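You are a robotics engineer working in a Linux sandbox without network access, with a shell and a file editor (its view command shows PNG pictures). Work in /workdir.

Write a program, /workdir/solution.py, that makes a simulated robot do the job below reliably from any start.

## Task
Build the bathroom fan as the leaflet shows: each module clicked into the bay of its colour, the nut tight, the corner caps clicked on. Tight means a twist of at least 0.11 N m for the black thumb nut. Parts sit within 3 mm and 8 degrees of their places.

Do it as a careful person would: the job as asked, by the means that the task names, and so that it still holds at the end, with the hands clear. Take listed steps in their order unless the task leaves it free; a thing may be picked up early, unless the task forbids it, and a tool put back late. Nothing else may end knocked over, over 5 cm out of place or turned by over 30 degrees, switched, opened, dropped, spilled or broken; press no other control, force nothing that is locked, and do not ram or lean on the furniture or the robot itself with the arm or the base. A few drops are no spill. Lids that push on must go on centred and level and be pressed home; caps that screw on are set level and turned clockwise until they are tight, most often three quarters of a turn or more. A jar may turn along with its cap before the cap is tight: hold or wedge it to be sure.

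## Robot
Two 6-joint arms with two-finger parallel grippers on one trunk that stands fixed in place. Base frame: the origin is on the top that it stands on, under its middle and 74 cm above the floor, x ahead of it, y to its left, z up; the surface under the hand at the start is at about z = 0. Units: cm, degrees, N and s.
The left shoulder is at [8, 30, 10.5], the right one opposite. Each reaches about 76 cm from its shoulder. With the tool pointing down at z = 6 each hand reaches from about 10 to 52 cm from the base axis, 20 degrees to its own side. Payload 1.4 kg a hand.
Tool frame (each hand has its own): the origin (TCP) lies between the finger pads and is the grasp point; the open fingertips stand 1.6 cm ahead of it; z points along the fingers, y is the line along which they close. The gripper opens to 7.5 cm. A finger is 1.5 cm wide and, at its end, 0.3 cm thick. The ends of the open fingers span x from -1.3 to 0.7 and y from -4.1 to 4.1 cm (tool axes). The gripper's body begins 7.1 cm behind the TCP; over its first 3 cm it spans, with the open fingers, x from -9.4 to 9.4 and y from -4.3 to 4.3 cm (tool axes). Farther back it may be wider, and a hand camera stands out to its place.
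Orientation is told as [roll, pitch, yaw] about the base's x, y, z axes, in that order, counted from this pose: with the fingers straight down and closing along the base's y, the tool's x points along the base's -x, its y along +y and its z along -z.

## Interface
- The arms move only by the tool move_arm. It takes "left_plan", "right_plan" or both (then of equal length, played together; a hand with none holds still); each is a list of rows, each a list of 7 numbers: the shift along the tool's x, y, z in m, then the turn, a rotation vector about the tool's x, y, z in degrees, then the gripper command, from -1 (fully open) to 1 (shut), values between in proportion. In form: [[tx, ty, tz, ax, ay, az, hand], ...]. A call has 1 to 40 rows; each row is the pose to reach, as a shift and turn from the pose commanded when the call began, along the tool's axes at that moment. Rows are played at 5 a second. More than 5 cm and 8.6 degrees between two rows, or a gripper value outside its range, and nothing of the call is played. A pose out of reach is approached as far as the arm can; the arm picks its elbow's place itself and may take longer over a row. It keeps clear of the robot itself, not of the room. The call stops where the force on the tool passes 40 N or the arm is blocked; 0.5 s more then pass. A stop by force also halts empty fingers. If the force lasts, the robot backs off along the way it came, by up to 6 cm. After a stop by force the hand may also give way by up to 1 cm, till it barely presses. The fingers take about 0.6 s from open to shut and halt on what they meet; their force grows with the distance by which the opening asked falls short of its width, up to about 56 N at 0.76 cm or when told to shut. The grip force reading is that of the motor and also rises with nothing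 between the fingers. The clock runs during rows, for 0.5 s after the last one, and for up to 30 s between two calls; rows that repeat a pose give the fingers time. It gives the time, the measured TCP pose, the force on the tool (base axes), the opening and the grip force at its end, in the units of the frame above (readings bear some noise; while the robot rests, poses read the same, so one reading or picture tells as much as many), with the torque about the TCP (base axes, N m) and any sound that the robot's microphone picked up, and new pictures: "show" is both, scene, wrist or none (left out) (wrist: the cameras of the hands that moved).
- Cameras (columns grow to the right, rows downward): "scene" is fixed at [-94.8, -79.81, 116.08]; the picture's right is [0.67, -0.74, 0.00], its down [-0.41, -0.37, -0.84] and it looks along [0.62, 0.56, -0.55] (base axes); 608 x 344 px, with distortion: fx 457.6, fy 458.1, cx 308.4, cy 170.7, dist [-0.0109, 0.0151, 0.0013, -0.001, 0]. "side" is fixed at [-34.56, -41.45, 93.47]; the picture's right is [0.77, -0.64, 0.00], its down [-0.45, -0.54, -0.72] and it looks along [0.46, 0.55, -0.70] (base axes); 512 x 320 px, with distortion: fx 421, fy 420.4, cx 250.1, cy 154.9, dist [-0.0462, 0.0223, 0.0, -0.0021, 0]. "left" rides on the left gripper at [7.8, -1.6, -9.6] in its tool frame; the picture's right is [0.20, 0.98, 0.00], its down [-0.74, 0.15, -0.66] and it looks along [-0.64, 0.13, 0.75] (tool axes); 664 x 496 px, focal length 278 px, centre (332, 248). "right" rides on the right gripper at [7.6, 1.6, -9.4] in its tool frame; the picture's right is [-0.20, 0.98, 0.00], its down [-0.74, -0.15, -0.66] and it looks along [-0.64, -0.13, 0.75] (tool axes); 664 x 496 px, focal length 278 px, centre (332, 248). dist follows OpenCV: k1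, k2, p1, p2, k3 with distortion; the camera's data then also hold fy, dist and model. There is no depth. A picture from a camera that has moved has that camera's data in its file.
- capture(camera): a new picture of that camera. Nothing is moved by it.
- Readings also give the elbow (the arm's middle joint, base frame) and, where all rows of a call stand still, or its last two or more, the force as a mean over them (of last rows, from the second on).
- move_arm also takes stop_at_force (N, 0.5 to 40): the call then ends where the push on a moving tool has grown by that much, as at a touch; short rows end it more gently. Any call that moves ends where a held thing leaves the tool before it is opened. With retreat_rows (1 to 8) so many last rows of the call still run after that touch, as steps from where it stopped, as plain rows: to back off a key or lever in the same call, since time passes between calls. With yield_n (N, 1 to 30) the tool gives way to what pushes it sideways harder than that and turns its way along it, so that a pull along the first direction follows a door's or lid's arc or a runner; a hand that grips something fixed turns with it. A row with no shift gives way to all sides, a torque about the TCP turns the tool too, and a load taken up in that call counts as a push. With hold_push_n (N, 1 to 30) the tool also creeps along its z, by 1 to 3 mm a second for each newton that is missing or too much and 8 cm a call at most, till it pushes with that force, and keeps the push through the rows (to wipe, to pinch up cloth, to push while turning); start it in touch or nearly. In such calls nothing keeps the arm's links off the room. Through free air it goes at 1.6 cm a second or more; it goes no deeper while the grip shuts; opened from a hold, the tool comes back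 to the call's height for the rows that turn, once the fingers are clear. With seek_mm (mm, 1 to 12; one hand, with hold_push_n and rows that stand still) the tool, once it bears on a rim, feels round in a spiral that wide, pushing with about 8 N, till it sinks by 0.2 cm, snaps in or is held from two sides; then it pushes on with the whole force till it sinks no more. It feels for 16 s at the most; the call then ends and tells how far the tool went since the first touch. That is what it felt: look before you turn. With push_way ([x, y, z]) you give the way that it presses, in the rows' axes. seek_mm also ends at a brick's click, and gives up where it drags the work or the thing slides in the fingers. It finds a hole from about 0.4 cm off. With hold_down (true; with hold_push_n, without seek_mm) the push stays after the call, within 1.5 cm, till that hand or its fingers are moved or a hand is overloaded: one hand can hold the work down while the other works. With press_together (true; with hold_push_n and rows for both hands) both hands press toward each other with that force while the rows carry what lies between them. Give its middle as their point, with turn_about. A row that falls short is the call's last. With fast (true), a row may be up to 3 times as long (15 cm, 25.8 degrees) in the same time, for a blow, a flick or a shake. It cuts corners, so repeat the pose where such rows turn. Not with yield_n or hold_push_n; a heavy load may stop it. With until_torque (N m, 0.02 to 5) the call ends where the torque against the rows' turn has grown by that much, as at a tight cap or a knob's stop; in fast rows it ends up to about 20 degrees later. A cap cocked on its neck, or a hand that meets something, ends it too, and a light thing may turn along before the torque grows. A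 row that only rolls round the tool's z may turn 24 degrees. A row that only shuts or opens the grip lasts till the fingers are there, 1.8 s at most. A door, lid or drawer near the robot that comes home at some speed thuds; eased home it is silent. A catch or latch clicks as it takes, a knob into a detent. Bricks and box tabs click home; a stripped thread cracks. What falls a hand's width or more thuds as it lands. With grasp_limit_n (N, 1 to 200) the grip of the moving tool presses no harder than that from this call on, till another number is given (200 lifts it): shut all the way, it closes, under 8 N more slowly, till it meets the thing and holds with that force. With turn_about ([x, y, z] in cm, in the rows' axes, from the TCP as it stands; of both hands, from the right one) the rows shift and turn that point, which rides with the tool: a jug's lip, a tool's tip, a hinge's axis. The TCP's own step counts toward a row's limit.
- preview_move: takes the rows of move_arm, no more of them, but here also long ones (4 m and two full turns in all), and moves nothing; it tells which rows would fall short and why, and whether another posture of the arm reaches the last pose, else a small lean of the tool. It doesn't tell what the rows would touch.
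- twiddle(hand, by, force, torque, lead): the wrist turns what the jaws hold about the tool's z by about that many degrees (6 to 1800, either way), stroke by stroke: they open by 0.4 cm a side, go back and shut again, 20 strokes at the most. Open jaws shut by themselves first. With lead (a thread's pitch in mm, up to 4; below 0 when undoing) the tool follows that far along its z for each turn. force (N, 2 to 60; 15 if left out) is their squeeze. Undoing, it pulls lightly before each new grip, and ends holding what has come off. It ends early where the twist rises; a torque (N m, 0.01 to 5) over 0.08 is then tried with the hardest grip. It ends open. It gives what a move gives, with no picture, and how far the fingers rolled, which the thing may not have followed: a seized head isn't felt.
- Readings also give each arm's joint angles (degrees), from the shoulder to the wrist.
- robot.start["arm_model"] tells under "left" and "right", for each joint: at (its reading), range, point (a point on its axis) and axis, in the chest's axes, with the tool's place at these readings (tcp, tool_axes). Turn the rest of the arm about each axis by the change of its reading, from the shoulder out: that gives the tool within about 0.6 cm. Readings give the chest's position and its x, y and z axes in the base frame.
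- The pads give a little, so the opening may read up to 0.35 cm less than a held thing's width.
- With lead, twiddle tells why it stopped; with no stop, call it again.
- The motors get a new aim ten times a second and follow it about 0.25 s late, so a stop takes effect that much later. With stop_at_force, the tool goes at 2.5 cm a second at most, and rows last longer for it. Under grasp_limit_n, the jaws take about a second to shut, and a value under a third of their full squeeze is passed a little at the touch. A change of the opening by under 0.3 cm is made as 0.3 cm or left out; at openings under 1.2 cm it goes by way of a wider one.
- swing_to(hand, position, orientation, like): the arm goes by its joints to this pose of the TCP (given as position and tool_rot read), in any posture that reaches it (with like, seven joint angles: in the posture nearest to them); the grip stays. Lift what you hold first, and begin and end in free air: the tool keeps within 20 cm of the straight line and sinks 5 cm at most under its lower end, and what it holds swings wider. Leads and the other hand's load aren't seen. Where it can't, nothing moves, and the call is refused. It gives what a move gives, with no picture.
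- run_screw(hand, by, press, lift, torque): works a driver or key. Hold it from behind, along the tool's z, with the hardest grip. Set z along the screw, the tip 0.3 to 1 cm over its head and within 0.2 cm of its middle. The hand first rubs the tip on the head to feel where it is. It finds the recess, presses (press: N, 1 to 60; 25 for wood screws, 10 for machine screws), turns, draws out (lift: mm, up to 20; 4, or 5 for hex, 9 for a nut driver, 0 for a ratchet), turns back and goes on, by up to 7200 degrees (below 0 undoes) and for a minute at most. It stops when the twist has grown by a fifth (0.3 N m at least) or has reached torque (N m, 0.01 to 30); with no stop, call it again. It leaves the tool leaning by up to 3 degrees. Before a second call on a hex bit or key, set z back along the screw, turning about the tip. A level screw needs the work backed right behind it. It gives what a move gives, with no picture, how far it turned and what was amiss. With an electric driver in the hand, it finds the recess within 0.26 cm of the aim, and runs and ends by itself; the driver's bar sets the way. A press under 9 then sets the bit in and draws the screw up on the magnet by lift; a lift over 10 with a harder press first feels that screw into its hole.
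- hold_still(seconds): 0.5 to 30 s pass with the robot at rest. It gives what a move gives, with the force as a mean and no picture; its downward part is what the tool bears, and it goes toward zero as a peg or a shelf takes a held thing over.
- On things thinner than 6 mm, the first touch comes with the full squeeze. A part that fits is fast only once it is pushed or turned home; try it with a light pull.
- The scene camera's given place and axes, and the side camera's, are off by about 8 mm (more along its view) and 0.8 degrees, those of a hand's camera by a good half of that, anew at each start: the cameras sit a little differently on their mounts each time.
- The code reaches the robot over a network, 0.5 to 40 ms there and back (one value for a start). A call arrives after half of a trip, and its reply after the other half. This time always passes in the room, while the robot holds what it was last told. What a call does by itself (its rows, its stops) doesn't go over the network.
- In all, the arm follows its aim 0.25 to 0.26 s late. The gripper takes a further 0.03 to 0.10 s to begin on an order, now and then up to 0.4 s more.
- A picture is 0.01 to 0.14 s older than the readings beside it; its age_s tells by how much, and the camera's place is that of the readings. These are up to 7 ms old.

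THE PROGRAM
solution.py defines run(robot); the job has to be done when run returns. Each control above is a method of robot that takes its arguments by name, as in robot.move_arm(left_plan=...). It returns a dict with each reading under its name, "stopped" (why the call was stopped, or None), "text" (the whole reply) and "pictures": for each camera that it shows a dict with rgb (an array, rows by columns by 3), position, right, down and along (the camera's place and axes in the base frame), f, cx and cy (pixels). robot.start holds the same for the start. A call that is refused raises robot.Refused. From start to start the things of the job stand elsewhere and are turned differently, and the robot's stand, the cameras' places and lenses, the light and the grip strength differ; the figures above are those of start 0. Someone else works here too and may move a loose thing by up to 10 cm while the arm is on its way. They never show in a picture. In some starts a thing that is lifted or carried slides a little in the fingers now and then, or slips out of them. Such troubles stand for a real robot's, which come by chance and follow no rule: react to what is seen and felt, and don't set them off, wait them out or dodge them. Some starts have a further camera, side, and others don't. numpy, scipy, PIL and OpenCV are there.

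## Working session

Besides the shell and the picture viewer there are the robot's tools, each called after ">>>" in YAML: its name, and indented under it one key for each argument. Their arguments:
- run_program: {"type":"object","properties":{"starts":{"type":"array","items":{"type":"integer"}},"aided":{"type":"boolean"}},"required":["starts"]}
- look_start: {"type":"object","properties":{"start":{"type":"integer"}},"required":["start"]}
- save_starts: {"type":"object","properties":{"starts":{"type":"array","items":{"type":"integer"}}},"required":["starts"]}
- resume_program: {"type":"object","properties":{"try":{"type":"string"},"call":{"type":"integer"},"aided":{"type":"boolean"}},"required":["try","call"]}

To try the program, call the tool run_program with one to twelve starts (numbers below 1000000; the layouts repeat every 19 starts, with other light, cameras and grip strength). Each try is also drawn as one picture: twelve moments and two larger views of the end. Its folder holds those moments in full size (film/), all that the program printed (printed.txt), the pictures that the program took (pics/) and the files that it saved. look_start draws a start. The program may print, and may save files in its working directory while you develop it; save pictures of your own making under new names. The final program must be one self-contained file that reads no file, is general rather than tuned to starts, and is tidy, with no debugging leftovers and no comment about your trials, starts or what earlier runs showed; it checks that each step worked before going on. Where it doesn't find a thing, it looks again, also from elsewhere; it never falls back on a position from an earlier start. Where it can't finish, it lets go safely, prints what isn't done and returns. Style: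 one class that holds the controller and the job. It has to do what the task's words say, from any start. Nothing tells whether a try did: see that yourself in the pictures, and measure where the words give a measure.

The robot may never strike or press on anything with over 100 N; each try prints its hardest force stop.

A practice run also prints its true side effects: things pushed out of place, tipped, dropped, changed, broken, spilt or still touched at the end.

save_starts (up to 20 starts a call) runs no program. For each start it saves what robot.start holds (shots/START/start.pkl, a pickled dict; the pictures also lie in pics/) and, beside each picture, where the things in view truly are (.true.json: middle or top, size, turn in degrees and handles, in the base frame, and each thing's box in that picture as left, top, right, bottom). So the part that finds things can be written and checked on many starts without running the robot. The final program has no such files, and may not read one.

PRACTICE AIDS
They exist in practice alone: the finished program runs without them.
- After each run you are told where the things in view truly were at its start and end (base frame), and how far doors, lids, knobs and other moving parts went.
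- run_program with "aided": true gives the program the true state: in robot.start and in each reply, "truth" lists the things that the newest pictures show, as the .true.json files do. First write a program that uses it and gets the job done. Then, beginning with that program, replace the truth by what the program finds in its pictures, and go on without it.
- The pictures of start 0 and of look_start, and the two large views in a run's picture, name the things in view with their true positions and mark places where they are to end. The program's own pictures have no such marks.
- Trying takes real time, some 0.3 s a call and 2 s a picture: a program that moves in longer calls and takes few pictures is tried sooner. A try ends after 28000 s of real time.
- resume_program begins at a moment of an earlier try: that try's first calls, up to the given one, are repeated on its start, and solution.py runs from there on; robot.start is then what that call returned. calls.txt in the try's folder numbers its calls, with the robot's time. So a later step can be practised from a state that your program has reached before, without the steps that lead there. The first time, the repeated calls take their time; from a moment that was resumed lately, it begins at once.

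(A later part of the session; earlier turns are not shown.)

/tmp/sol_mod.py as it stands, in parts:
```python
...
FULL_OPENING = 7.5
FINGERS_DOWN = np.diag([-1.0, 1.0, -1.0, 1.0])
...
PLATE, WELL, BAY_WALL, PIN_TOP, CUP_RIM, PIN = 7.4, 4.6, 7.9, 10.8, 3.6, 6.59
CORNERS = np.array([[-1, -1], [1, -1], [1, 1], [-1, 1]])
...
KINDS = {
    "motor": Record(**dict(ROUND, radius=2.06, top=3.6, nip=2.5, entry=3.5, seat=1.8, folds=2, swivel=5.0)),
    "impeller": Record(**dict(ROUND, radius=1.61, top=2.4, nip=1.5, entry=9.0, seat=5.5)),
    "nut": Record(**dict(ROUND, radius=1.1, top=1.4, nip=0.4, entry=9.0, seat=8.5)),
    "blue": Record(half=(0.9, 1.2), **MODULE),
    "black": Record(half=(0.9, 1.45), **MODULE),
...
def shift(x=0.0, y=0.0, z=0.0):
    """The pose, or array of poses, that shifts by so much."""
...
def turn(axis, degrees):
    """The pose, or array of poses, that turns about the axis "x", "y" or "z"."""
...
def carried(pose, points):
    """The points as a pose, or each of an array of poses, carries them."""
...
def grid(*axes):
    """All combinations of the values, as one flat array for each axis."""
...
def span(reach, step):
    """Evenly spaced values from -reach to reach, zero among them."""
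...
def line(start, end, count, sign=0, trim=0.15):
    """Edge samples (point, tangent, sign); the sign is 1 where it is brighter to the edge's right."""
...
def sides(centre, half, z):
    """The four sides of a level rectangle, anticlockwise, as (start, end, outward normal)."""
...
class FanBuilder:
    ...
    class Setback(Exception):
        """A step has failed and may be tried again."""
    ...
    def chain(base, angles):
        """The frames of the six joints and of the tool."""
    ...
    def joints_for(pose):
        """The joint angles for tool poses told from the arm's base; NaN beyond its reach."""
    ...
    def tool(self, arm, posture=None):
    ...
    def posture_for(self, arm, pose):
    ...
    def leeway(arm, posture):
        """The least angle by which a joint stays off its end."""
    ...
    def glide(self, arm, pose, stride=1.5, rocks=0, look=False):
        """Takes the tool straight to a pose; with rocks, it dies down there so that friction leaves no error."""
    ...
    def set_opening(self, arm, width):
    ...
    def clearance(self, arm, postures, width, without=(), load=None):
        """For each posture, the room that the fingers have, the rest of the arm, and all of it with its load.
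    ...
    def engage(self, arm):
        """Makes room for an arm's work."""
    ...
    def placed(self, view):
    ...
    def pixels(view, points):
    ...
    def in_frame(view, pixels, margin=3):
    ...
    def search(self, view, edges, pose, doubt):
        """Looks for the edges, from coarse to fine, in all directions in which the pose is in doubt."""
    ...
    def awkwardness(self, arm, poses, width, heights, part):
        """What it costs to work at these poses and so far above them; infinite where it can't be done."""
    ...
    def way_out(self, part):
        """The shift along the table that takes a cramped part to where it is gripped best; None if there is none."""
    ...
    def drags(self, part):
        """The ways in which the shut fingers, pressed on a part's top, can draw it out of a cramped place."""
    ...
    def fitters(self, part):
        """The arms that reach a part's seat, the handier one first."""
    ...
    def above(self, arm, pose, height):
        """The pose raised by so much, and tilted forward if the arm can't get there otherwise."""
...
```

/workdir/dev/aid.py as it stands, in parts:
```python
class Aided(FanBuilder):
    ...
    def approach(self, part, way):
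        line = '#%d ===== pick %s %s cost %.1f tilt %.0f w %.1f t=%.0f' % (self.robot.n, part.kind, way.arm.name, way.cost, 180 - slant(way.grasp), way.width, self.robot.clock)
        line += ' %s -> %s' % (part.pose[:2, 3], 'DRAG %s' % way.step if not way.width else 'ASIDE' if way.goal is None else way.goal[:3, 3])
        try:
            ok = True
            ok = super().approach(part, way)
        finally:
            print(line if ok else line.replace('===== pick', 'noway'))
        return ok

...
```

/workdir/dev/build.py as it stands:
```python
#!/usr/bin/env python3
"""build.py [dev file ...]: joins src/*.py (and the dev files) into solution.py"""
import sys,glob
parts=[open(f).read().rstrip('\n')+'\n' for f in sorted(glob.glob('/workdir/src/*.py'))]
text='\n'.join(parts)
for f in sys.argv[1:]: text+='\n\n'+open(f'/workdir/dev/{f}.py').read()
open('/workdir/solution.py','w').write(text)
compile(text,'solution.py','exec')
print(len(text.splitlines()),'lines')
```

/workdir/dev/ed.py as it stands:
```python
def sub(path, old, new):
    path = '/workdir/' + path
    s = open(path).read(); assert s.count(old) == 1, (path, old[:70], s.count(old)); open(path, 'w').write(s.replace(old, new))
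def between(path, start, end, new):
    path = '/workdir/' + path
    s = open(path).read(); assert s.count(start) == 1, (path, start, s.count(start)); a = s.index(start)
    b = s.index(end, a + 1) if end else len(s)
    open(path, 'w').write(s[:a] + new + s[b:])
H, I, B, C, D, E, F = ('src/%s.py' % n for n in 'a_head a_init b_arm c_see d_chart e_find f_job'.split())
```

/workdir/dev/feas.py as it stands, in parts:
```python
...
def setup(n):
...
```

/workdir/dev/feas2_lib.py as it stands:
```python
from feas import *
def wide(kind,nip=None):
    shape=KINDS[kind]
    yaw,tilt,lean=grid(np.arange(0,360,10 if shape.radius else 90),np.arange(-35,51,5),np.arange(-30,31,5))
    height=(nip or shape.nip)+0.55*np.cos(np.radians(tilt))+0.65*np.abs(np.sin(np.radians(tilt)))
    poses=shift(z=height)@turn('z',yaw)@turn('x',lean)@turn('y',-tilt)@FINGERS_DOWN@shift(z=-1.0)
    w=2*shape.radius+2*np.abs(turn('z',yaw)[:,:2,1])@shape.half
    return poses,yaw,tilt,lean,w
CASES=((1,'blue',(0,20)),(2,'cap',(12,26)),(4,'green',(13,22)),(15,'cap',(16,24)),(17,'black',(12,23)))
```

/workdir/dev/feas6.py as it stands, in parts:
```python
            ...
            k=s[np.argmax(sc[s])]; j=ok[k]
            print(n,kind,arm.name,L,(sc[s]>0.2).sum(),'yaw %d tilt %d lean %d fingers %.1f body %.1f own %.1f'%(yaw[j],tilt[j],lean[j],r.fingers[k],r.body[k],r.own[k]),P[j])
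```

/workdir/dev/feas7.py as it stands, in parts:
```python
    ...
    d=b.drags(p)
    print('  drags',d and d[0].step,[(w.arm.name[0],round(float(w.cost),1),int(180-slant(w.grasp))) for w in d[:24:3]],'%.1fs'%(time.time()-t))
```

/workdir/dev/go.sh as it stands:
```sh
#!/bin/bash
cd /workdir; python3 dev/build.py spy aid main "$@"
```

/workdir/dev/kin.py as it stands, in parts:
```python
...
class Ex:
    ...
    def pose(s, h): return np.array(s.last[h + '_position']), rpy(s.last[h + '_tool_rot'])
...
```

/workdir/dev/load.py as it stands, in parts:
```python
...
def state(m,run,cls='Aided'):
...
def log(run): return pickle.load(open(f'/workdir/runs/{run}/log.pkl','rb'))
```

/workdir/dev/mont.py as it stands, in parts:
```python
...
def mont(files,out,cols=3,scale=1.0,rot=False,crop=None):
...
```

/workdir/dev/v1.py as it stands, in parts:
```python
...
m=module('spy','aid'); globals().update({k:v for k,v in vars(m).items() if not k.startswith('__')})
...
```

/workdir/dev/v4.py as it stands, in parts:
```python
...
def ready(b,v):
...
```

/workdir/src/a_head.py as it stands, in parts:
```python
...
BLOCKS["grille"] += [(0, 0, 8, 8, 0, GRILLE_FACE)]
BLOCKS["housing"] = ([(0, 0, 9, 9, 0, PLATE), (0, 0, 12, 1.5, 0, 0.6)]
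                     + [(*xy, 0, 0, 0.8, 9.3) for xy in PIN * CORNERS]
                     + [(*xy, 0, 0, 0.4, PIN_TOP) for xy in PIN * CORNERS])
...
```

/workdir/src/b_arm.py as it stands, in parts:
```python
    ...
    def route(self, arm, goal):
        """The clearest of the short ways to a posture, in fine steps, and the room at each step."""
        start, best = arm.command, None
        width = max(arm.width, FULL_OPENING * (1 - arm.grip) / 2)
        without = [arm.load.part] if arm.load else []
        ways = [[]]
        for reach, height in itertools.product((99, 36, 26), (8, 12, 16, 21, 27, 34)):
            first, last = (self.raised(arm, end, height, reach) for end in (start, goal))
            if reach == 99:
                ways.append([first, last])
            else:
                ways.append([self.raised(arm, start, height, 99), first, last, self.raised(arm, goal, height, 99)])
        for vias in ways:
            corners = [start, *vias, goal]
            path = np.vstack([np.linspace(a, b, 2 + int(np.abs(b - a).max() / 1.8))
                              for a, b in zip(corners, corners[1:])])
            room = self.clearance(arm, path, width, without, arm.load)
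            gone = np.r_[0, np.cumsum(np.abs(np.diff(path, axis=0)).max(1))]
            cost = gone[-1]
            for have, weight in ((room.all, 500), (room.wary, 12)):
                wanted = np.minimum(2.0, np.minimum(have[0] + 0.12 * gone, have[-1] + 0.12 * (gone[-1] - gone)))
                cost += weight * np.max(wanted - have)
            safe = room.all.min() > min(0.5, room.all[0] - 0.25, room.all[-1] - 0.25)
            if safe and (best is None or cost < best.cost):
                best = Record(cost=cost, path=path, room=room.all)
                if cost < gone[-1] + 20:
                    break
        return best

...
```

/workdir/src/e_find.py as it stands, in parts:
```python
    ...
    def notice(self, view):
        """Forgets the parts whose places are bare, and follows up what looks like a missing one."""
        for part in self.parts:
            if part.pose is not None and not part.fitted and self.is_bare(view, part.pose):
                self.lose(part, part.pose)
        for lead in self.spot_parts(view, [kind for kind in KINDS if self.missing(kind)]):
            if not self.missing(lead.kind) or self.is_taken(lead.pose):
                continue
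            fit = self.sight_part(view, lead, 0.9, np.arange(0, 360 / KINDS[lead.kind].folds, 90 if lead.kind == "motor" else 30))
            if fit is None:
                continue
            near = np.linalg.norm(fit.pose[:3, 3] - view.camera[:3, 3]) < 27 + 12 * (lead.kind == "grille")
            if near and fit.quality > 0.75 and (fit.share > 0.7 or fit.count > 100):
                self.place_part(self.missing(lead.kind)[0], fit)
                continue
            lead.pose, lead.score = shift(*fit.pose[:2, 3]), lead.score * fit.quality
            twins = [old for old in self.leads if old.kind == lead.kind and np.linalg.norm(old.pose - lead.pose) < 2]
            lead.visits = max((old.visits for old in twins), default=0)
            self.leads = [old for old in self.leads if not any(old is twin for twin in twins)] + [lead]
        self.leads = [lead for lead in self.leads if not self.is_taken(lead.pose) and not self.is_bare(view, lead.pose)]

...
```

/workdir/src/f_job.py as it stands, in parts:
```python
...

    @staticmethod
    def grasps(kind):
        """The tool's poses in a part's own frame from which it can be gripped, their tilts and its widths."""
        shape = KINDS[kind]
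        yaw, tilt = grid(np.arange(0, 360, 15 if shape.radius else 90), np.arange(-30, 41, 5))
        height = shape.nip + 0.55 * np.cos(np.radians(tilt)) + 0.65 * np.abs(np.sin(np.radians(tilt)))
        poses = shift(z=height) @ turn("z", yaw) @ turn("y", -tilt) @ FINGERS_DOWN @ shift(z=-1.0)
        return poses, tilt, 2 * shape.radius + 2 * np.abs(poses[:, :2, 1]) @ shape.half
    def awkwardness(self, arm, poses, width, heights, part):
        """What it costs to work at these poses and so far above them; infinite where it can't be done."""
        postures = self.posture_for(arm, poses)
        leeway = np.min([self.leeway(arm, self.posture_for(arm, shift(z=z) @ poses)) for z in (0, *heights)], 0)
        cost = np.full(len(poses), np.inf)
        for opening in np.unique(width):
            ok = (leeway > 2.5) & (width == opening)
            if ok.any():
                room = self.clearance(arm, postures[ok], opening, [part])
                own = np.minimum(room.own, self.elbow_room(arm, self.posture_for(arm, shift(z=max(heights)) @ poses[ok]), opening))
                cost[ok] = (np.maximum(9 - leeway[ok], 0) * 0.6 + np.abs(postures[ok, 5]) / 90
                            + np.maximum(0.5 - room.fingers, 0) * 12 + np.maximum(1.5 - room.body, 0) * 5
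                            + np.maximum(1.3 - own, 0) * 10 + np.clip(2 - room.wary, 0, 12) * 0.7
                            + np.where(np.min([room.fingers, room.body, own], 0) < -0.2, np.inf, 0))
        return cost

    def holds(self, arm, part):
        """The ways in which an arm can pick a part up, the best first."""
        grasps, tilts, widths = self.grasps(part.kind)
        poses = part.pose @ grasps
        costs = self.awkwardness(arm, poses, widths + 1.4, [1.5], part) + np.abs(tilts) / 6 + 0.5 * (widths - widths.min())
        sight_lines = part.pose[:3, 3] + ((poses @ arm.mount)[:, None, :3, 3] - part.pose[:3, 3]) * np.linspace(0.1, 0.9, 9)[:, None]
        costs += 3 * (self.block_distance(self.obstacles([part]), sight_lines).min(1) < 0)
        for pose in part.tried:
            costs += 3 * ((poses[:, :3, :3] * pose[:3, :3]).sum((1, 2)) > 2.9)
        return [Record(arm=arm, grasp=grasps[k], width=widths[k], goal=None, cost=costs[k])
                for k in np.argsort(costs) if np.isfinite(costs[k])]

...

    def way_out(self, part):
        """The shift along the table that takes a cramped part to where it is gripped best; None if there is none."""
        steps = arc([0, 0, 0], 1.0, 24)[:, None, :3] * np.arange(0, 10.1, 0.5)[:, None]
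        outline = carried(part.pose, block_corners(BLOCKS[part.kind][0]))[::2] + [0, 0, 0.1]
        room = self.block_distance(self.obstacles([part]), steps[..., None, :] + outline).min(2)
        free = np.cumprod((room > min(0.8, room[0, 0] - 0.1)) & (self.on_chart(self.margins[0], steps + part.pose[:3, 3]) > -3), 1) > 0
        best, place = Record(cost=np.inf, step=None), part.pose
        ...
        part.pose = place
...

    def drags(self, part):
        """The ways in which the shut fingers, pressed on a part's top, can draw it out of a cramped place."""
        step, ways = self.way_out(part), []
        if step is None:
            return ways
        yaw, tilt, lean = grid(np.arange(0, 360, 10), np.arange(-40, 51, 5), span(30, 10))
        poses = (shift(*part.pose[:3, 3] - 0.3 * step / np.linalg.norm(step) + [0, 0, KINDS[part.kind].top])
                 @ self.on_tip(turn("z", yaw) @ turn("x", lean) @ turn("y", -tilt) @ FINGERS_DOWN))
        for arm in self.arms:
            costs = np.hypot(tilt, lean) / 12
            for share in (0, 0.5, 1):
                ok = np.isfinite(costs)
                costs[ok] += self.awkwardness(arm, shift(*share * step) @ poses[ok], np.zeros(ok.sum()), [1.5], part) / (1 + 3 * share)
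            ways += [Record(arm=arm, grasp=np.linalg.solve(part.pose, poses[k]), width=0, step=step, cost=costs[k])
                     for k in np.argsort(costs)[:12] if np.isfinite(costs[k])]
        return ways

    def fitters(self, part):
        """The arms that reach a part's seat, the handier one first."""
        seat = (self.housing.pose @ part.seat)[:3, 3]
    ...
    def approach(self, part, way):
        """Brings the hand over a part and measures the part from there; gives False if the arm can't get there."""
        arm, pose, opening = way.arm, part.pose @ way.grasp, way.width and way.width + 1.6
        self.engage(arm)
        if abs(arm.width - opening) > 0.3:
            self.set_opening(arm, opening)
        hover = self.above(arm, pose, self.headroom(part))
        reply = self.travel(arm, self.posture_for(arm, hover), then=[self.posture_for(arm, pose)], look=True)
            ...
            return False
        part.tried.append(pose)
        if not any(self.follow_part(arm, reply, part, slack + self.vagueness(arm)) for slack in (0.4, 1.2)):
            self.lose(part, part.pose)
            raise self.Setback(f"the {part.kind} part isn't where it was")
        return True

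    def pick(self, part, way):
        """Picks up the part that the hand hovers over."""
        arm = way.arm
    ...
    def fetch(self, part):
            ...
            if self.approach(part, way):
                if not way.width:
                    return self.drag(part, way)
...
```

```bash
cd /workdir/dev; python3 - <<'E'
from ed import *
between(F,'''    @staticmethod
    def on_tip(''','''    def way_out(''','''    @staticmethod
    def on_tip(poses, aside=0.0):
        """The tool turned as in these poses, with the lowest corner of a fingertip so far aside at the origin."""
        turned = shift(*np.moveaxis(-poses[..., :3, 3], -1, 0)) @ poses
        return turned @ shift(np.clip(8 * poses[..., 2, 0], -0.5, 0.5), -aside, -1.55)

''')
between(F,'''    def drags(self''','''    def fitters(''','''    def drags(self, part):
        """The ways in which a fingertip, pressed on a low part's top, can draw it out of a cramped place."""
        step, ways = self.way_out(part) if KINDS[part.kind].top < 3 else None, []
        if step is None:
            return ways
        yaw, tilt, lean, side = grid(np.arange(0, 360, 15), np.arange(-40, 51, 10), span(30, 10), [-1, 0, 1])
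        poses = (shift(*part.pose[:3, 3] - 0.3 * step / np.linalg.norm(step) + [0, 0, KINDS[part.kind].top])
                 @ self.on_tip(turn("z", yaw) @ turn("x", lean) @ turn("y", -tilt) @ FINGERS_DOWN, side * (FULL_OPENING + 0.3) / 2))
        openings = FULL_OPENING * np.abs(side)
        for arm in self.arms:
            costs = np.where(side * lean > 0, np.inf, np.hypot(tilt, lean) / 12 + np.abs(side))
            for share in (0, 0.3, 1):
                ok = np.isfinite(costs)
                costs[ok] += self.awkwardness(arm, shift(*share * step) @ poses[ok], openings[ok], [1.5], part) / (1 + 2 * share)
            ways += [Record(arm=arm, grasp=np.linalg.solve(part.pose, poses[k]), opening=openings[k], step=step, cost=costs[k])
                     for k in np.argsort(costs)[:16] if np.isfinite(costs[k])]
        return ways

''')
sub(F,"width=widths[k], goal=None, cost=costs[k])","width=widths[k], opening=widths[k] + 1.6, goal=None, step=None, cost=costs[k])")
sub(F,'''        arm, pose, opening = way.arm, part.pose @ way.grasp, way.width and way.width + 1.6
        self.engage(arm)
        if abs(arm.width - opening) > 0.3:
            self.set_opening(arm, opening)
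''','''        arm, place, pose = way.arm, part.pose, part.pose @ way.grasp
        self.engage(arm)
        if abs(arm.width - way.opening) > 0.3:
            self.set_opening(arm, way.opening)
''')
sub(F,'''        part.tried.append(pose)
        if not any(''','''        if not any(''')
sub(F,'''            raise self.Setback(f"the {part.kind} part isn't where it was")
        return True
''','''            part.tried.append(pose)
            raise self.Setback(f"the {part.kind} part isn't where it was")
        if np.linalg.norm((part.pose - place)[:2, 3]) > 1.5:
            raise self.Setback(f"the {part.kind} part has moved")
        part.tried.append(pose)
        self.glide(arm, self.above(arm, part.pose @ way.grasp, 2.5))
        return True
''')
sub(F,"                if not way.width:","                if way.step is not None:")
sub(B,"itertools.product((99, 36, 26),","itertools.product((99, 36, 26, 19),")
sub('dev/aid.py',"way.width, self.robot.clock)","way.opening, self.robot.clock)")
sub('dev/aid.py',"if not way.width else","if way.step is not None else")
E
sed -i "s/(w.arm.name\[0\],round(float(w.cost),1),int(180-slant(w.grasp))) for w in d\[:24:3\]/(w.arm.name[0],round(float(w.cost),1),int(180-slant(w.grasp)),int(w.opening)) for w in d[:32:4]/; s/^        h=b.holds.*/        pass/" feas7.py; python3 feas7.py
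```

```text
  drags [ 0.5 -4.   0. ] [('l', 0.7, 0, 0), ('l', 1.6, 10, 0), ('l', 2.0, 10, 0), ('l', 2.3, 19, 0), ('r', 3.8, 27, 0), ('r', 4.5, 31, 0), ('r', 5.1, 22, 0), ('r', 5.7, 19, 0)] 3.9s
  drags [ 1.3 -9.9  0. ] [('l', 22.7, 22, 0), ('r', 25.0, 31, 0), ('r', 43.7, 35, 0)] 4.1s
  drags [-0.8 -5.9  0. ] [('l', 0.8, 0, 0), ('l', 2.7, 10, 0), ('l', 3.6, 22, 0), ('l', 4.7, 19, 0), ('r', 2.1, 19, 0), ('r', 3.9, 40, 0), ('r', 5.7, 35, 0), ('r', 7.0, 31, 0)] 2.2s
  drags [-3.1 -7.4  0. ] [('l', 15.7, 22, 0), ('l', 26.6, 14, 0), ('r', 16.8, 41, 0), ('r', 23.2, 50, 0), ('r', 32.5, 50, 0)] 4.8s
  drags [ 1.3 -9.9  0. ] [('l', 12.5, 14, 0), ('l', 15.4, 14, 0), ('l', 19.3, 22, 0), ('l', 22.4, 22, 0), ('r', 13.7, 31, 0), ('r', 16.6, 41, 0), ('r', 18.7, 31, 0), ('r', 21.0, 35, 0)] 2.3s
```

```bash
cd /workdir/dev; cat > feas8.py <<'E'
from feas2_lib import *
for n,kind,xy in CASES:
    if n in (1,4): continue
    b=setup(n); p=min((p for p in b.parts if p.pose is not None),key=lambda p:np.linalg.norm(p.pose[:2,3]-xy))
    for q in b.parts:
        if q.kind==kind: break
        q.pose,q.fitted=b.housing.pose@q.seat,True
    yaw,tilt,lean=grid(np.arange(0,360,10),np.arange(-45,61,5),span(45,5))
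    R=turn('z',yaw)@turn('x',lean)@turn('y',-tilt)@FINGERS_DOWN
    for arm in b.arms:
      for w,side in ((0,0),(4,1),(4,-1),(7.5,1),(7.5,-1)):
        poses=shift(*p.pose[:2,3],KINDS[kind].top)@b.on_tip(R,side*(w+.3)/2)
        low=carried(poses,np.array([[0,-side*w/2,1.55]]))[:,0,2]
        P=b.posture_for(arm,poses); ok=np.flatnonzero((b.leeway(arm,P)>3)&(low>0.5))
        if not len(ok): continue
        r=b.clearance(arm,P[ok],w,[p]); sc=np.min([r.fingers,r.body,r.own-0.4],0)
        k=np.argmax(sc); j=ok[k]
        if sc[k]>-0.1: print(n,kind,arm.name,w,side,(sc>0.2).sum(),'yaw %d tilt %d lean %d fingers %.1f body %.1f own %.1f'%(yaw[j],tilt[j],lean[j],r.fingers[k],r.body[k],r.own[k]),P[j])
E
python3 feas8.py; cat > chk4.py <<'E'
from v1 import *
b=state(m,'033_start17'); L=log('033_start17'); arm=b.arms[0]
p=[q for q in b.parts if q.kind=='black'][0]
for k,(name,kw,r) in enumerate(L):
    if name=='preview_move' and 531<=k<=542:
        row=np.array(kw['left_plan'][-1]); T=np.eye(4); T[:3,3]=row[:3]*100; T[:3,:3]=Rotation.from_rotvec(row[3:6],degrees=True).as_matrix()
        P=b.joints_for(np.linalg.inv(arm.base)@b.chain(arm.base,arm.command)[-1]@T)
        c=b.clearance(arm,P[None],0,[p]); print(P.round(),'own %.2f fingers %.1f body %.1f'%(c.own[0],c.fingers[0],c.body[0]),re.search(r'short by \S+',r['text'])[0],(b.tool(arm,P)-b.chain(arm.base,P)[-1])[:3,3])
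E
python3 chk4.py
```

```text
2 cap left 0 0 0 yaw 260 tilt -20 lean -10 fingers 2.0 body 0.6 own 0.4 [-62.9 -11.2 145.   68.1   4.4 -38. ]
2 cap right 0 0 2 yaw 80 tilt 35 lean 10 fingers 2.0 body 0.4 own 0.7 [80.5 45.  68.5 31.   7.9 -6.2]
15 cap left 0 0 3 yaw 250 tilt -35 lean 5 fingers 0.9 body 0.4 own 0.9 [-76.8   1.6 142.6  64.1  22.  -26. ]
15 cap left 7.5 1 0 yaw 0 tilt 40 lean 5 fingers 0.0 body 2.5 own 0.4 [-79.7 -37.  154.8  58.5  40.1  76.6]
15 cap right 0 0 18 yaw 60 tilt 40 lean -5 fingers 0.7 body 1.1 own 1.0 [ 84.5  42.   74.9  27.  -19.1 -16.4]
15 cap right 7.5 1 0 yaw 210 tilt -25 lean -45 fingers 0.1 body 1.2 own 0.4 [ 84.5  30.9 105.9  -6.9   1.6 114.2]
17 black left 0 0 38 yaw 270 tilt 5 lean -15 fingers 1.7 body 0.7 own 1.0 [-43.9 -23.8 145.3  65.8 -14.  -46.4]
17 black left 4 1 0 yaw 350 tilt 10 lean 10 fingers 0.5 body 0.9 own 0.4 [-62.8 -27.7 146.8  62.7  14.   52.2]
17 black left 7.5 1 0 yaw 330 tilt 10 lean 5 fingers 0.4 body 1.8 own 0.5 [-70.8 -32.5 148.5  59.6  10.3  40. ]
17 black right 0 0 35 yaw 70 tilt 15 lean 20 fingers 0.7 body 0.5 own 1.0 [ 77.2  61.1  35.5  65.2  17.2 -12.6]
17 black right 4 1 0 yaw 350 tilt 10 lean 5 fingers 0.6 body 1.0 own 0.5 [ 82.4  56.6  41.4  77.5 -10.2 -92.4]
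17 black right 7.5 1 0 yaw 340 tilt 10 lean 5 fingers 0.6 body 1.4 own 0.5 [  83.7   50.2   53.4   73.9  -10.9 -103.9]
17 black right 7.5 -1 2 yaw 140 tilt 50 lean 0 fingers 0.2 body 0.6 own 0.7 [75.3 36.2 86.3 30.5 43.8 53.6]
[-56. -17. 144.  68.  -4. -35.] own 0.31 fingers 2.5 body 1.3 short by 2.2 [ 0.03 -0.5  -0.19]
[-53. -22. 145.  68.  -6. -38.] own 0.30 fingers 2.5 body 1.5 short by 2.8 [ 0.06 -0.47 -0.15]
[-59. -12. 142.  69.  -2. -32.] own 0.32 fingers 2.5 body 1.1 short by 1.9 [ 0.   -0.51 -0.24]
[-57. -22. 146.  69.  -5. -44.] own 0.03 fingers 2.5 body 2.0 short by 2.4 [ 0.04 -0.52 -0.14]
[-61. -18. 144.  69.  -3. -40.] own 0.01 fingers 2.5 body 2.0 short by 0.9 [ 0.   -0.55 -0.18]
[-64. -13. 143.  69.  -1. -37.] own -0.00 fingers 2.5 body 2.0 short by 1.1 [-0.03 -0.56 -0.22]
[-67.  -8. 141.  70.   1. -34.] own 0.00 fingers 2.5 body 1.9 short by 1.5 [-0.06 -0.57 -0.27]
[-70.  -2. 139.  71.   3. -31.] own 0.02 fingers 2.5 body 1.8 short by 1.6 [-0.09 -0.57 -0.31]
[-62.  -6. 140.  70.  -1. -29.] own 0.34 fingers 2.5 body 0.8 short by 1.6 [-0.03 -0.52 -0.29]
[-50. -26. 146.  67.  -9. -40.] own 0.22 fingers 2.5 body 1.9 short by 3.3 [ 0.09 -0.45 -0.12]
[-64.  -1. 138.  71.   1. -27.] own 0.36 fingers 2.5 body 0.7 short by 1.1 [-0.05 -0.51 -0.33]
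[-66.   4. 136.  72.   2. -25.] own 0.39 fingers 2.5 body 0.8 short by 0.4 [-0.08 -0.5  -0.38]
```

```bash
cd /workdir/dev; cat > jig.py <<'E'
from v4 import *
ims=[]
for run,pick in (('033_start17',None),):
    b=state(m,run); H=b.housing.pose; c=[]
    for v in b.kept:
        b.placed(v); e=np.linalg.solve(H,v.camera[:,3])[:3]
        v.rgb=np.zeros((496,664,3)); px=b.pixels(v,carried(H,np.c_[CORNERS*9,[3]*4]))
        if b.in_frame(v,px,20).sum()>=3 and max(abs(e[0]),abs(e[1]))>14 and e[2]<23 and not v.load: c.append(v)
    print([(v.n,np.linalg.solve(H,v.camera[:,3])[:3].round()) for v in c])
    for v in [c[int(i)] for i in sys.argv[1:]]:
        ready(b,v); px=b.pixels(v,carried(H,np.array([[x,y,z] for x,y in CORNERS*9.5 for z in (0,9)]))); px=np.clip(px,0,[664,496]); mid=(px.min(0)+px.max(0))/2; k=min(660/np.ptp(px,axis=0).max(),3)
        M=np.array([[-k,0,340+k*mid[0]],[0,-k,300+k*mid[1]]])
        im=cv2.warpAffine((255*(v.rgb[...,::-1]/255.)**.7).astype(np.uint8),M,(680,600),flags=cv2.INTER_CUBIC)
        def ln(a,c,col):
            q=b.pixels(v,carried(H,np.array([a,c],float)))@M[:,:2].T+M[:,2]; cv2.line(im,*[tuple(x) for x in np.round(q*8).astype(int)],col,1,cv2.LINE_AA,3)
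        e=np.linalg.solve(H,v.camera[:,3])[:3]
        for s,t,o in sides(0,9,0):
            if (e-s)@o>0:
                for z in (0,1,7): ln(s+[0,0,z],t+[0,0,z],(255,0,0))
                for f in (0,2,4,14,16,18): ln(s+(t-s)*f/18,s+(t-s)*f/18+[0,0,7],(0,0,255))
        ims.append(im)
mont(ims,'/workdir/viz/m.png',2)
E
python3 jig.py 0 -1
```

```text
[(478, array([ 8., 18., 16.]))]
```

View /workdir/viz/m.png

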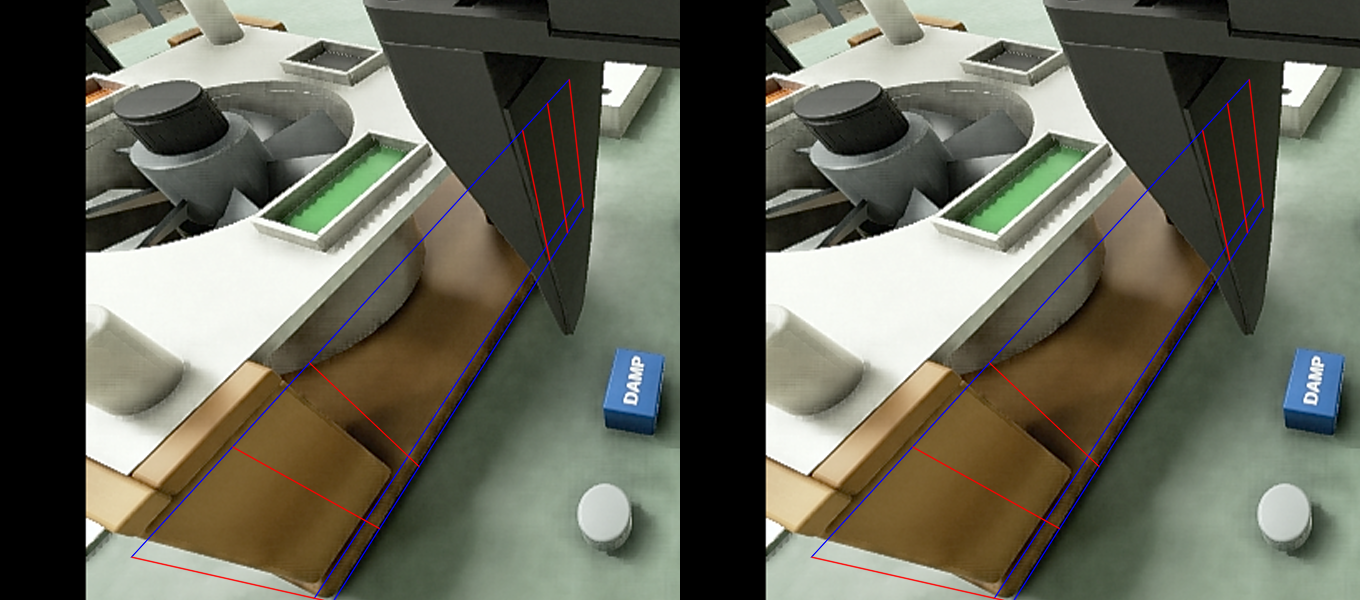

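```bash
cd /workdir/dev; python3 - <<'E'
from ed import *
sub(H,'''([(0, 0, 9, 9, 0, PLATE), (0, 0, 12, 1.5, 0, 0.6)]
''','''([(0, 0, 8, 8, 0, PLATE), (0, 0, 9, 9, 0, 1.1), (0, 0, 12, 1.5, 0, 0.6)]
                     + [(*xy, 1.9, 1.9, 0, PLATE) for xy in 6.85 * CORNERS]
''')
between(F,'''    @staticmethod
    def on_tip(''','''    def way_out(''','''    @staticmethod
    def on_tip(poses):
        """The tool turned as in these poses, with the lowest corner of the shut fingers at the origin."""
        turned = shift(*np.moveaxis(-poses[..., :3, 3], -1, 0)) @ poses
        return turned @ shift(np.clip(8 * poses[..., 2, 0], -0.5, 0.5), 0, -1.55)

''')
between(F,'''    def drags(self''','''    def fitters(''','''    def drags(self, part):
        """The ways in which the shut fingers, pressed on a low part's top, can draw it out of a cramped place."""
        step, ways = self.way_out(part) if KINDS[part.kind].top < 3 else None, []
        if step is None:
            return ways
        yaw, tilt, lean = grid(np.arange(0, 360, 10), np.arange(-40, 51, 5), span(30, 5))
        poses = (shift(*part.pose[:3, 3] - 0.3 * step / np.linalg.norm(step) + [0, 0, KINDS[part.kind].top])
                 @ self.on_tip(turn("z", yaw) @ turn("x", lean) @ turn("y", -tilt) @ FINGERS_DOWN))
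        for arm in self.arms:
            costs = np.hypot(tilt, lean) / 12
            for share in (0, 0.25, 0.5, 1):
                ok = np.isfinite(costs)
                costs[ok] += self.awkwardness(arm, shift(*share * step) @ poses[ok], np.zeros(ok.sum()), [1.5], part) / (1 + 3 * share)
            ways += [Record(arm=arm, grasp=np.linalg.solve(part.pose, poses[k]), opening=0, step=step, cost=costs[k])
                     for k in np.argsort(costs)[:20] if np.isfinite(costs[k])]
        return ways

''')
sub(F,'''                            + np.where(np.min([room.fingers, room.body, own], 0) < -0.2, np.inf, 0))''',
'''                            + np.maximum(np.array([[0.4], [0.7]]) - [room.body, own], 0).sum(0) * 20
                            + np.where(np.min([room.fingers, room.body, own], 0) < -0.2, np.inf, 0))''')
E
python3 feas7.py; sed -i 's/((0,0),(4,1),(4,-1),(7.5,1),(7.5,-1))/((0,0),)/; s/b.on_tip(R,side\*(w+.3)\/2)/b.on_tip(R)/' feas8.py; python3 feas8.py
```

```text
  drags [ 0.5 -4.   0. ] [('l', 0.8, 0, 0), ('l', 1.1, 5, 0), ('l', 1.3, 0, 0), ('l', 1.5, 0, 0), ('l', 1.5, 7, 0), ('r', 3.5, 28, 0), ('r', 3.9, 24, 0), ('r', 3.9, 24, 0)] 11.0s
  drags [ 1.3 -9.9  0. ] [('l', 33.6, 26, 0), ('l', 56.3, 20, 0), ('r', 32.2, 41, 0), ('r', 38.5, 31, 0), ('r', 42.0, 33, 0), ('r', 43.1, 37, 0), ('r', 45.1, 50, 0)] 7.5s
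  drags [-0.8 -5.9  0. ] [('l', 1.6, 5, 0), ('l', 2.0, 5, 0), ('l', 2.2, 14, 0), ('l', 2.5, 11, 0), ('l', 2.7, 20, 0), ('r', 2.2, 19, 0), ('r', 2.8, 30, 0), ('r', 3.1, 30, 0)] 8.1s
  drags [-3.1 -7.4  0. ] [('l', 15.2, 35, 0), ('l', 23.6, 22, 0), ('l', 26.2, 19, 0), ('l', 32.0, 30, 0), ('l', 35.8, 20, 0), ('r', 12.5, 45, 0), ('r', 14.0, 35, 0), ('r', 18.3, 30, 0)] 9.3s
  drags [ 1.3 -9.9  0. ] [('l', 14.8, 15, 0), ('l', 15.5, 14, 0), ('l', 16.8, 11, 0), ('l', 18.6, 22, 0), ('l', 20.5, 14, 0), ('r', 17.6, 36, 0), ('r', 18.9, 28, 0), ('r', 20.3, 22, 0)] 6.1s
2 cap left 0 0 0 yaw 260 tilt -25 lean -15 fingers 2.6 body 0.1 own 0.7 [-62.6  -2.8 142.1  69.4   4.  -39.7]
2 cap right 0 0 2 yaw 80 tilt 35 lean 10 fingers 2.1 body 0.4 own 0.7 [80.5 45.  68.5 31.   7.9 -6.2]
15 cap left 0 0 5 yaw 250 tilt -35 lean 5 fingers 1.2 body 0.6 own 0.9 [-76.8   1.6 142.6  64.1  22.  -26. ]
15 cap right 0 0 20 yaw 60 tilt 40 lean -5 fingers 1.2 body 1.1 own 1.0 [ 84.5  42.   74.9  27.  -19.1 -16.4]
17 black left 0 0 46 yaw 270 tilt 5 lean -15 fingers 2.0 body 0.7 own 1.0 [-43.9 -23.8 145.3  65.8 -14.  -46.4]
17 black right 0 0 45 yaw 60 tilt 10 lean 20 fingers 0.6 body 0.7 own 1.0 [ 76.9  66.9  24.   73.1  15.8 -20.9]
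```

```bash
cd /workdir; dev/go.sh job; grep "survey\|FOUND" runs/033_start17/dev.txt | cut -c1-150 | awk '{ if ($1=="FOUND") printf("%s ",$2); else {sub(/\[.*cam/,""); print}}' | sed -n 8,40p | cut -c1-110
```

```text
1987 lines
#28 survey left  [39. 26. 24.] miss ['impeller', 'nut', 'black', 'orange', 'green', 'cap', 'cap', 'cap', 'cap
cap #30 survey left  [36. -7. 21.] miss ['impeller', 'nut', 'black', 'orange', 'green', 'cap', 'cap', 'cap']
cap nut #32 survey left  [25.  1. 21.] miss ['impeller', 'black', 'orange', 'green', 'cap', 'cap']
cap orange green #34 survey left  [35. 37. 24.] miss ['impeller', 'black', 'cap']
cap #36 survey left  [22. 21. 20.] miss ['impeller', 'black']
#39 survey left  [24. 50. 14.] miss ['impeller', 'black']
impeller #42 survey left  [15. 65. 23.] miss ['black']
#47 survey left  [ 8. 20. 25.] miss ['black']
#49 survey left  [ 5. -0. 17.] miss ['black']
#51 survey left  [30. -4. 23.] miss ['black']
#53 survey left  [31. 46. 24.] miss ['black']
#55 survey left  [30. -4. 19.] miss ['black']
#58 survey left  [ 6. -6. 25.] miss ['black']
#61 survey left  [12. 41. 23.] miss ['black']
#64 survey left  [15. 74. 13.] miss ['black']
#66 survey left  [13. 51. 22.] miss ['black']
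#70 survey left  [14. 12. 24.] miss ['black']
#76 survey right  [ 16. -36.  18.] miss ['black']
#78 survey right  [ 26. -25.  28.] miss ['black']
#80 survey right  [11.  0. 24.] miss ['black']
#85 survey left  [16. 29. 24.] miss ['black']
#88 survey left  [35. 15. 32.] miss ['black']
#90 survey left  [34. 51. 23.] miss ['black']
#92 survey left  [ 1. -8. 21.] miss ['black']
#94 survey left  [-1. 40. 26.] miss ['black']
#96 survey left  [12. 47. 24.] miss ['black']
#98 survey left  [22. 11. 19.] miss ['black']
#101 survey left  [ 4. -1. 25.] miss ['black']
#104 survey left  [ 34. -22.  25.] miss ['black']
#106 survey left  [11. 18. 23.] miss ['black']
black #516 survey right  [26.  1. 26.] miss []
#519 survey right  [12.  8. 24.] miss []
#521 survey right  [ 6.  9. 27.] miss []
```

```bash
cd /workdir && ls && ls src dev && wc -l src/* && cat dev/go.sh && cat dev/build.py && cat dev/main.py && cat dev/job.py
```

```text
dev
layouts.txt
pics
runs
shots
solution.py
src
start0
viz
dev:
aid.py
base.py
bias.py
build.py
cal0.py
chk.pkl
chk3.py
chk4.py
crop.py
ds.py
dsl.py
ed.py
ex10.py
ex11.py
ex12.py
ex13.py
ex14.py
ex15.py
ex16.py
ex17.py
ex18.py
ex2.py
ex3.py
ex4.py
ex5.py
ex6.py
ex7.py
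ex8.py
ex9.py
feas.py
feas2.py
feas2_lib.py
feas3.py
feas4.py
feas5.py
feas6.py
feas7.py
feas8.py
fit_cal.py
fit_fing.py
fit_fing2.py
fit_housing.py
fit_parts.py
fit_parts2.py
fitchk.py
fitchk2.py
geo.py
go.sh
hous.pkl
jig.py
job.py
kin.py
last.sh
lay.py
load.py
main.py
mk14.py
mk15.py
mk17.py
mont.py
pic.py
prep.py
res.py
resume.py
seg.py
shapefit.py
show.sh
spy.py
st1.py
st2.py
st3.py
st4.py
sum.py
t1.py
v1.py
v10.py
v11.py
v2.py
v3.py
v4.py
v5.py
v6.py
v7.py
v8.py
v9.py

src:
a_head.py
a_init.py
b_arm.py
c_see.py
d_chart.py
e_find.py
f_job.py
   204 src/a_head.py
    12 src/a_init.py
   364 src/b_arm.py
   401 src/c_see.py
    83 src/d_chart.py
   268 src/e_find.py
   490 src/f_job.py
  1822 total
#!/bin/bash
cd /workdir; python3 dev/build.py spy aid main "$@"
#!/usr/bin/env python3
"""build.py [dev file ...]: joins src/*.py (and the dev files) into solution.py"""
import sys,glob
parts=[open(f).read().rstrip('\n')+'\n' for f in sorted(glob.glob('/workdir/src/*.py'))]
text='\n'.join(parts)
for f in sys.argv[1:]: text+='\n\n'+open(f'/workdir/dev/{f}.py').read()
open('/workdir/solution.py','w').write(text)
compile(text,'solution.py','exec')
print(len(text.splitlines()),'lines')
def run(robot):
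    import contextlib, sys
    spy = Spy(robot)
    with open('dev.txt', 'w') as f, contextlib.redirect_stdout(f):
        try:
            b = Aided(spy)
            main(b, spy)
        except Exception:
            traceback.print_exc(file=sys.stdout)
    spy.save()
    b.dump()
    print(''.join(open('dev.txt').readlines()[-1:])[-200:])
def main(b, spy):
    try:
        b.build()
        print('DONE t=%.0f' % spy.clock)
    except b.Stuck as e:
        print('STUCK', e)
```

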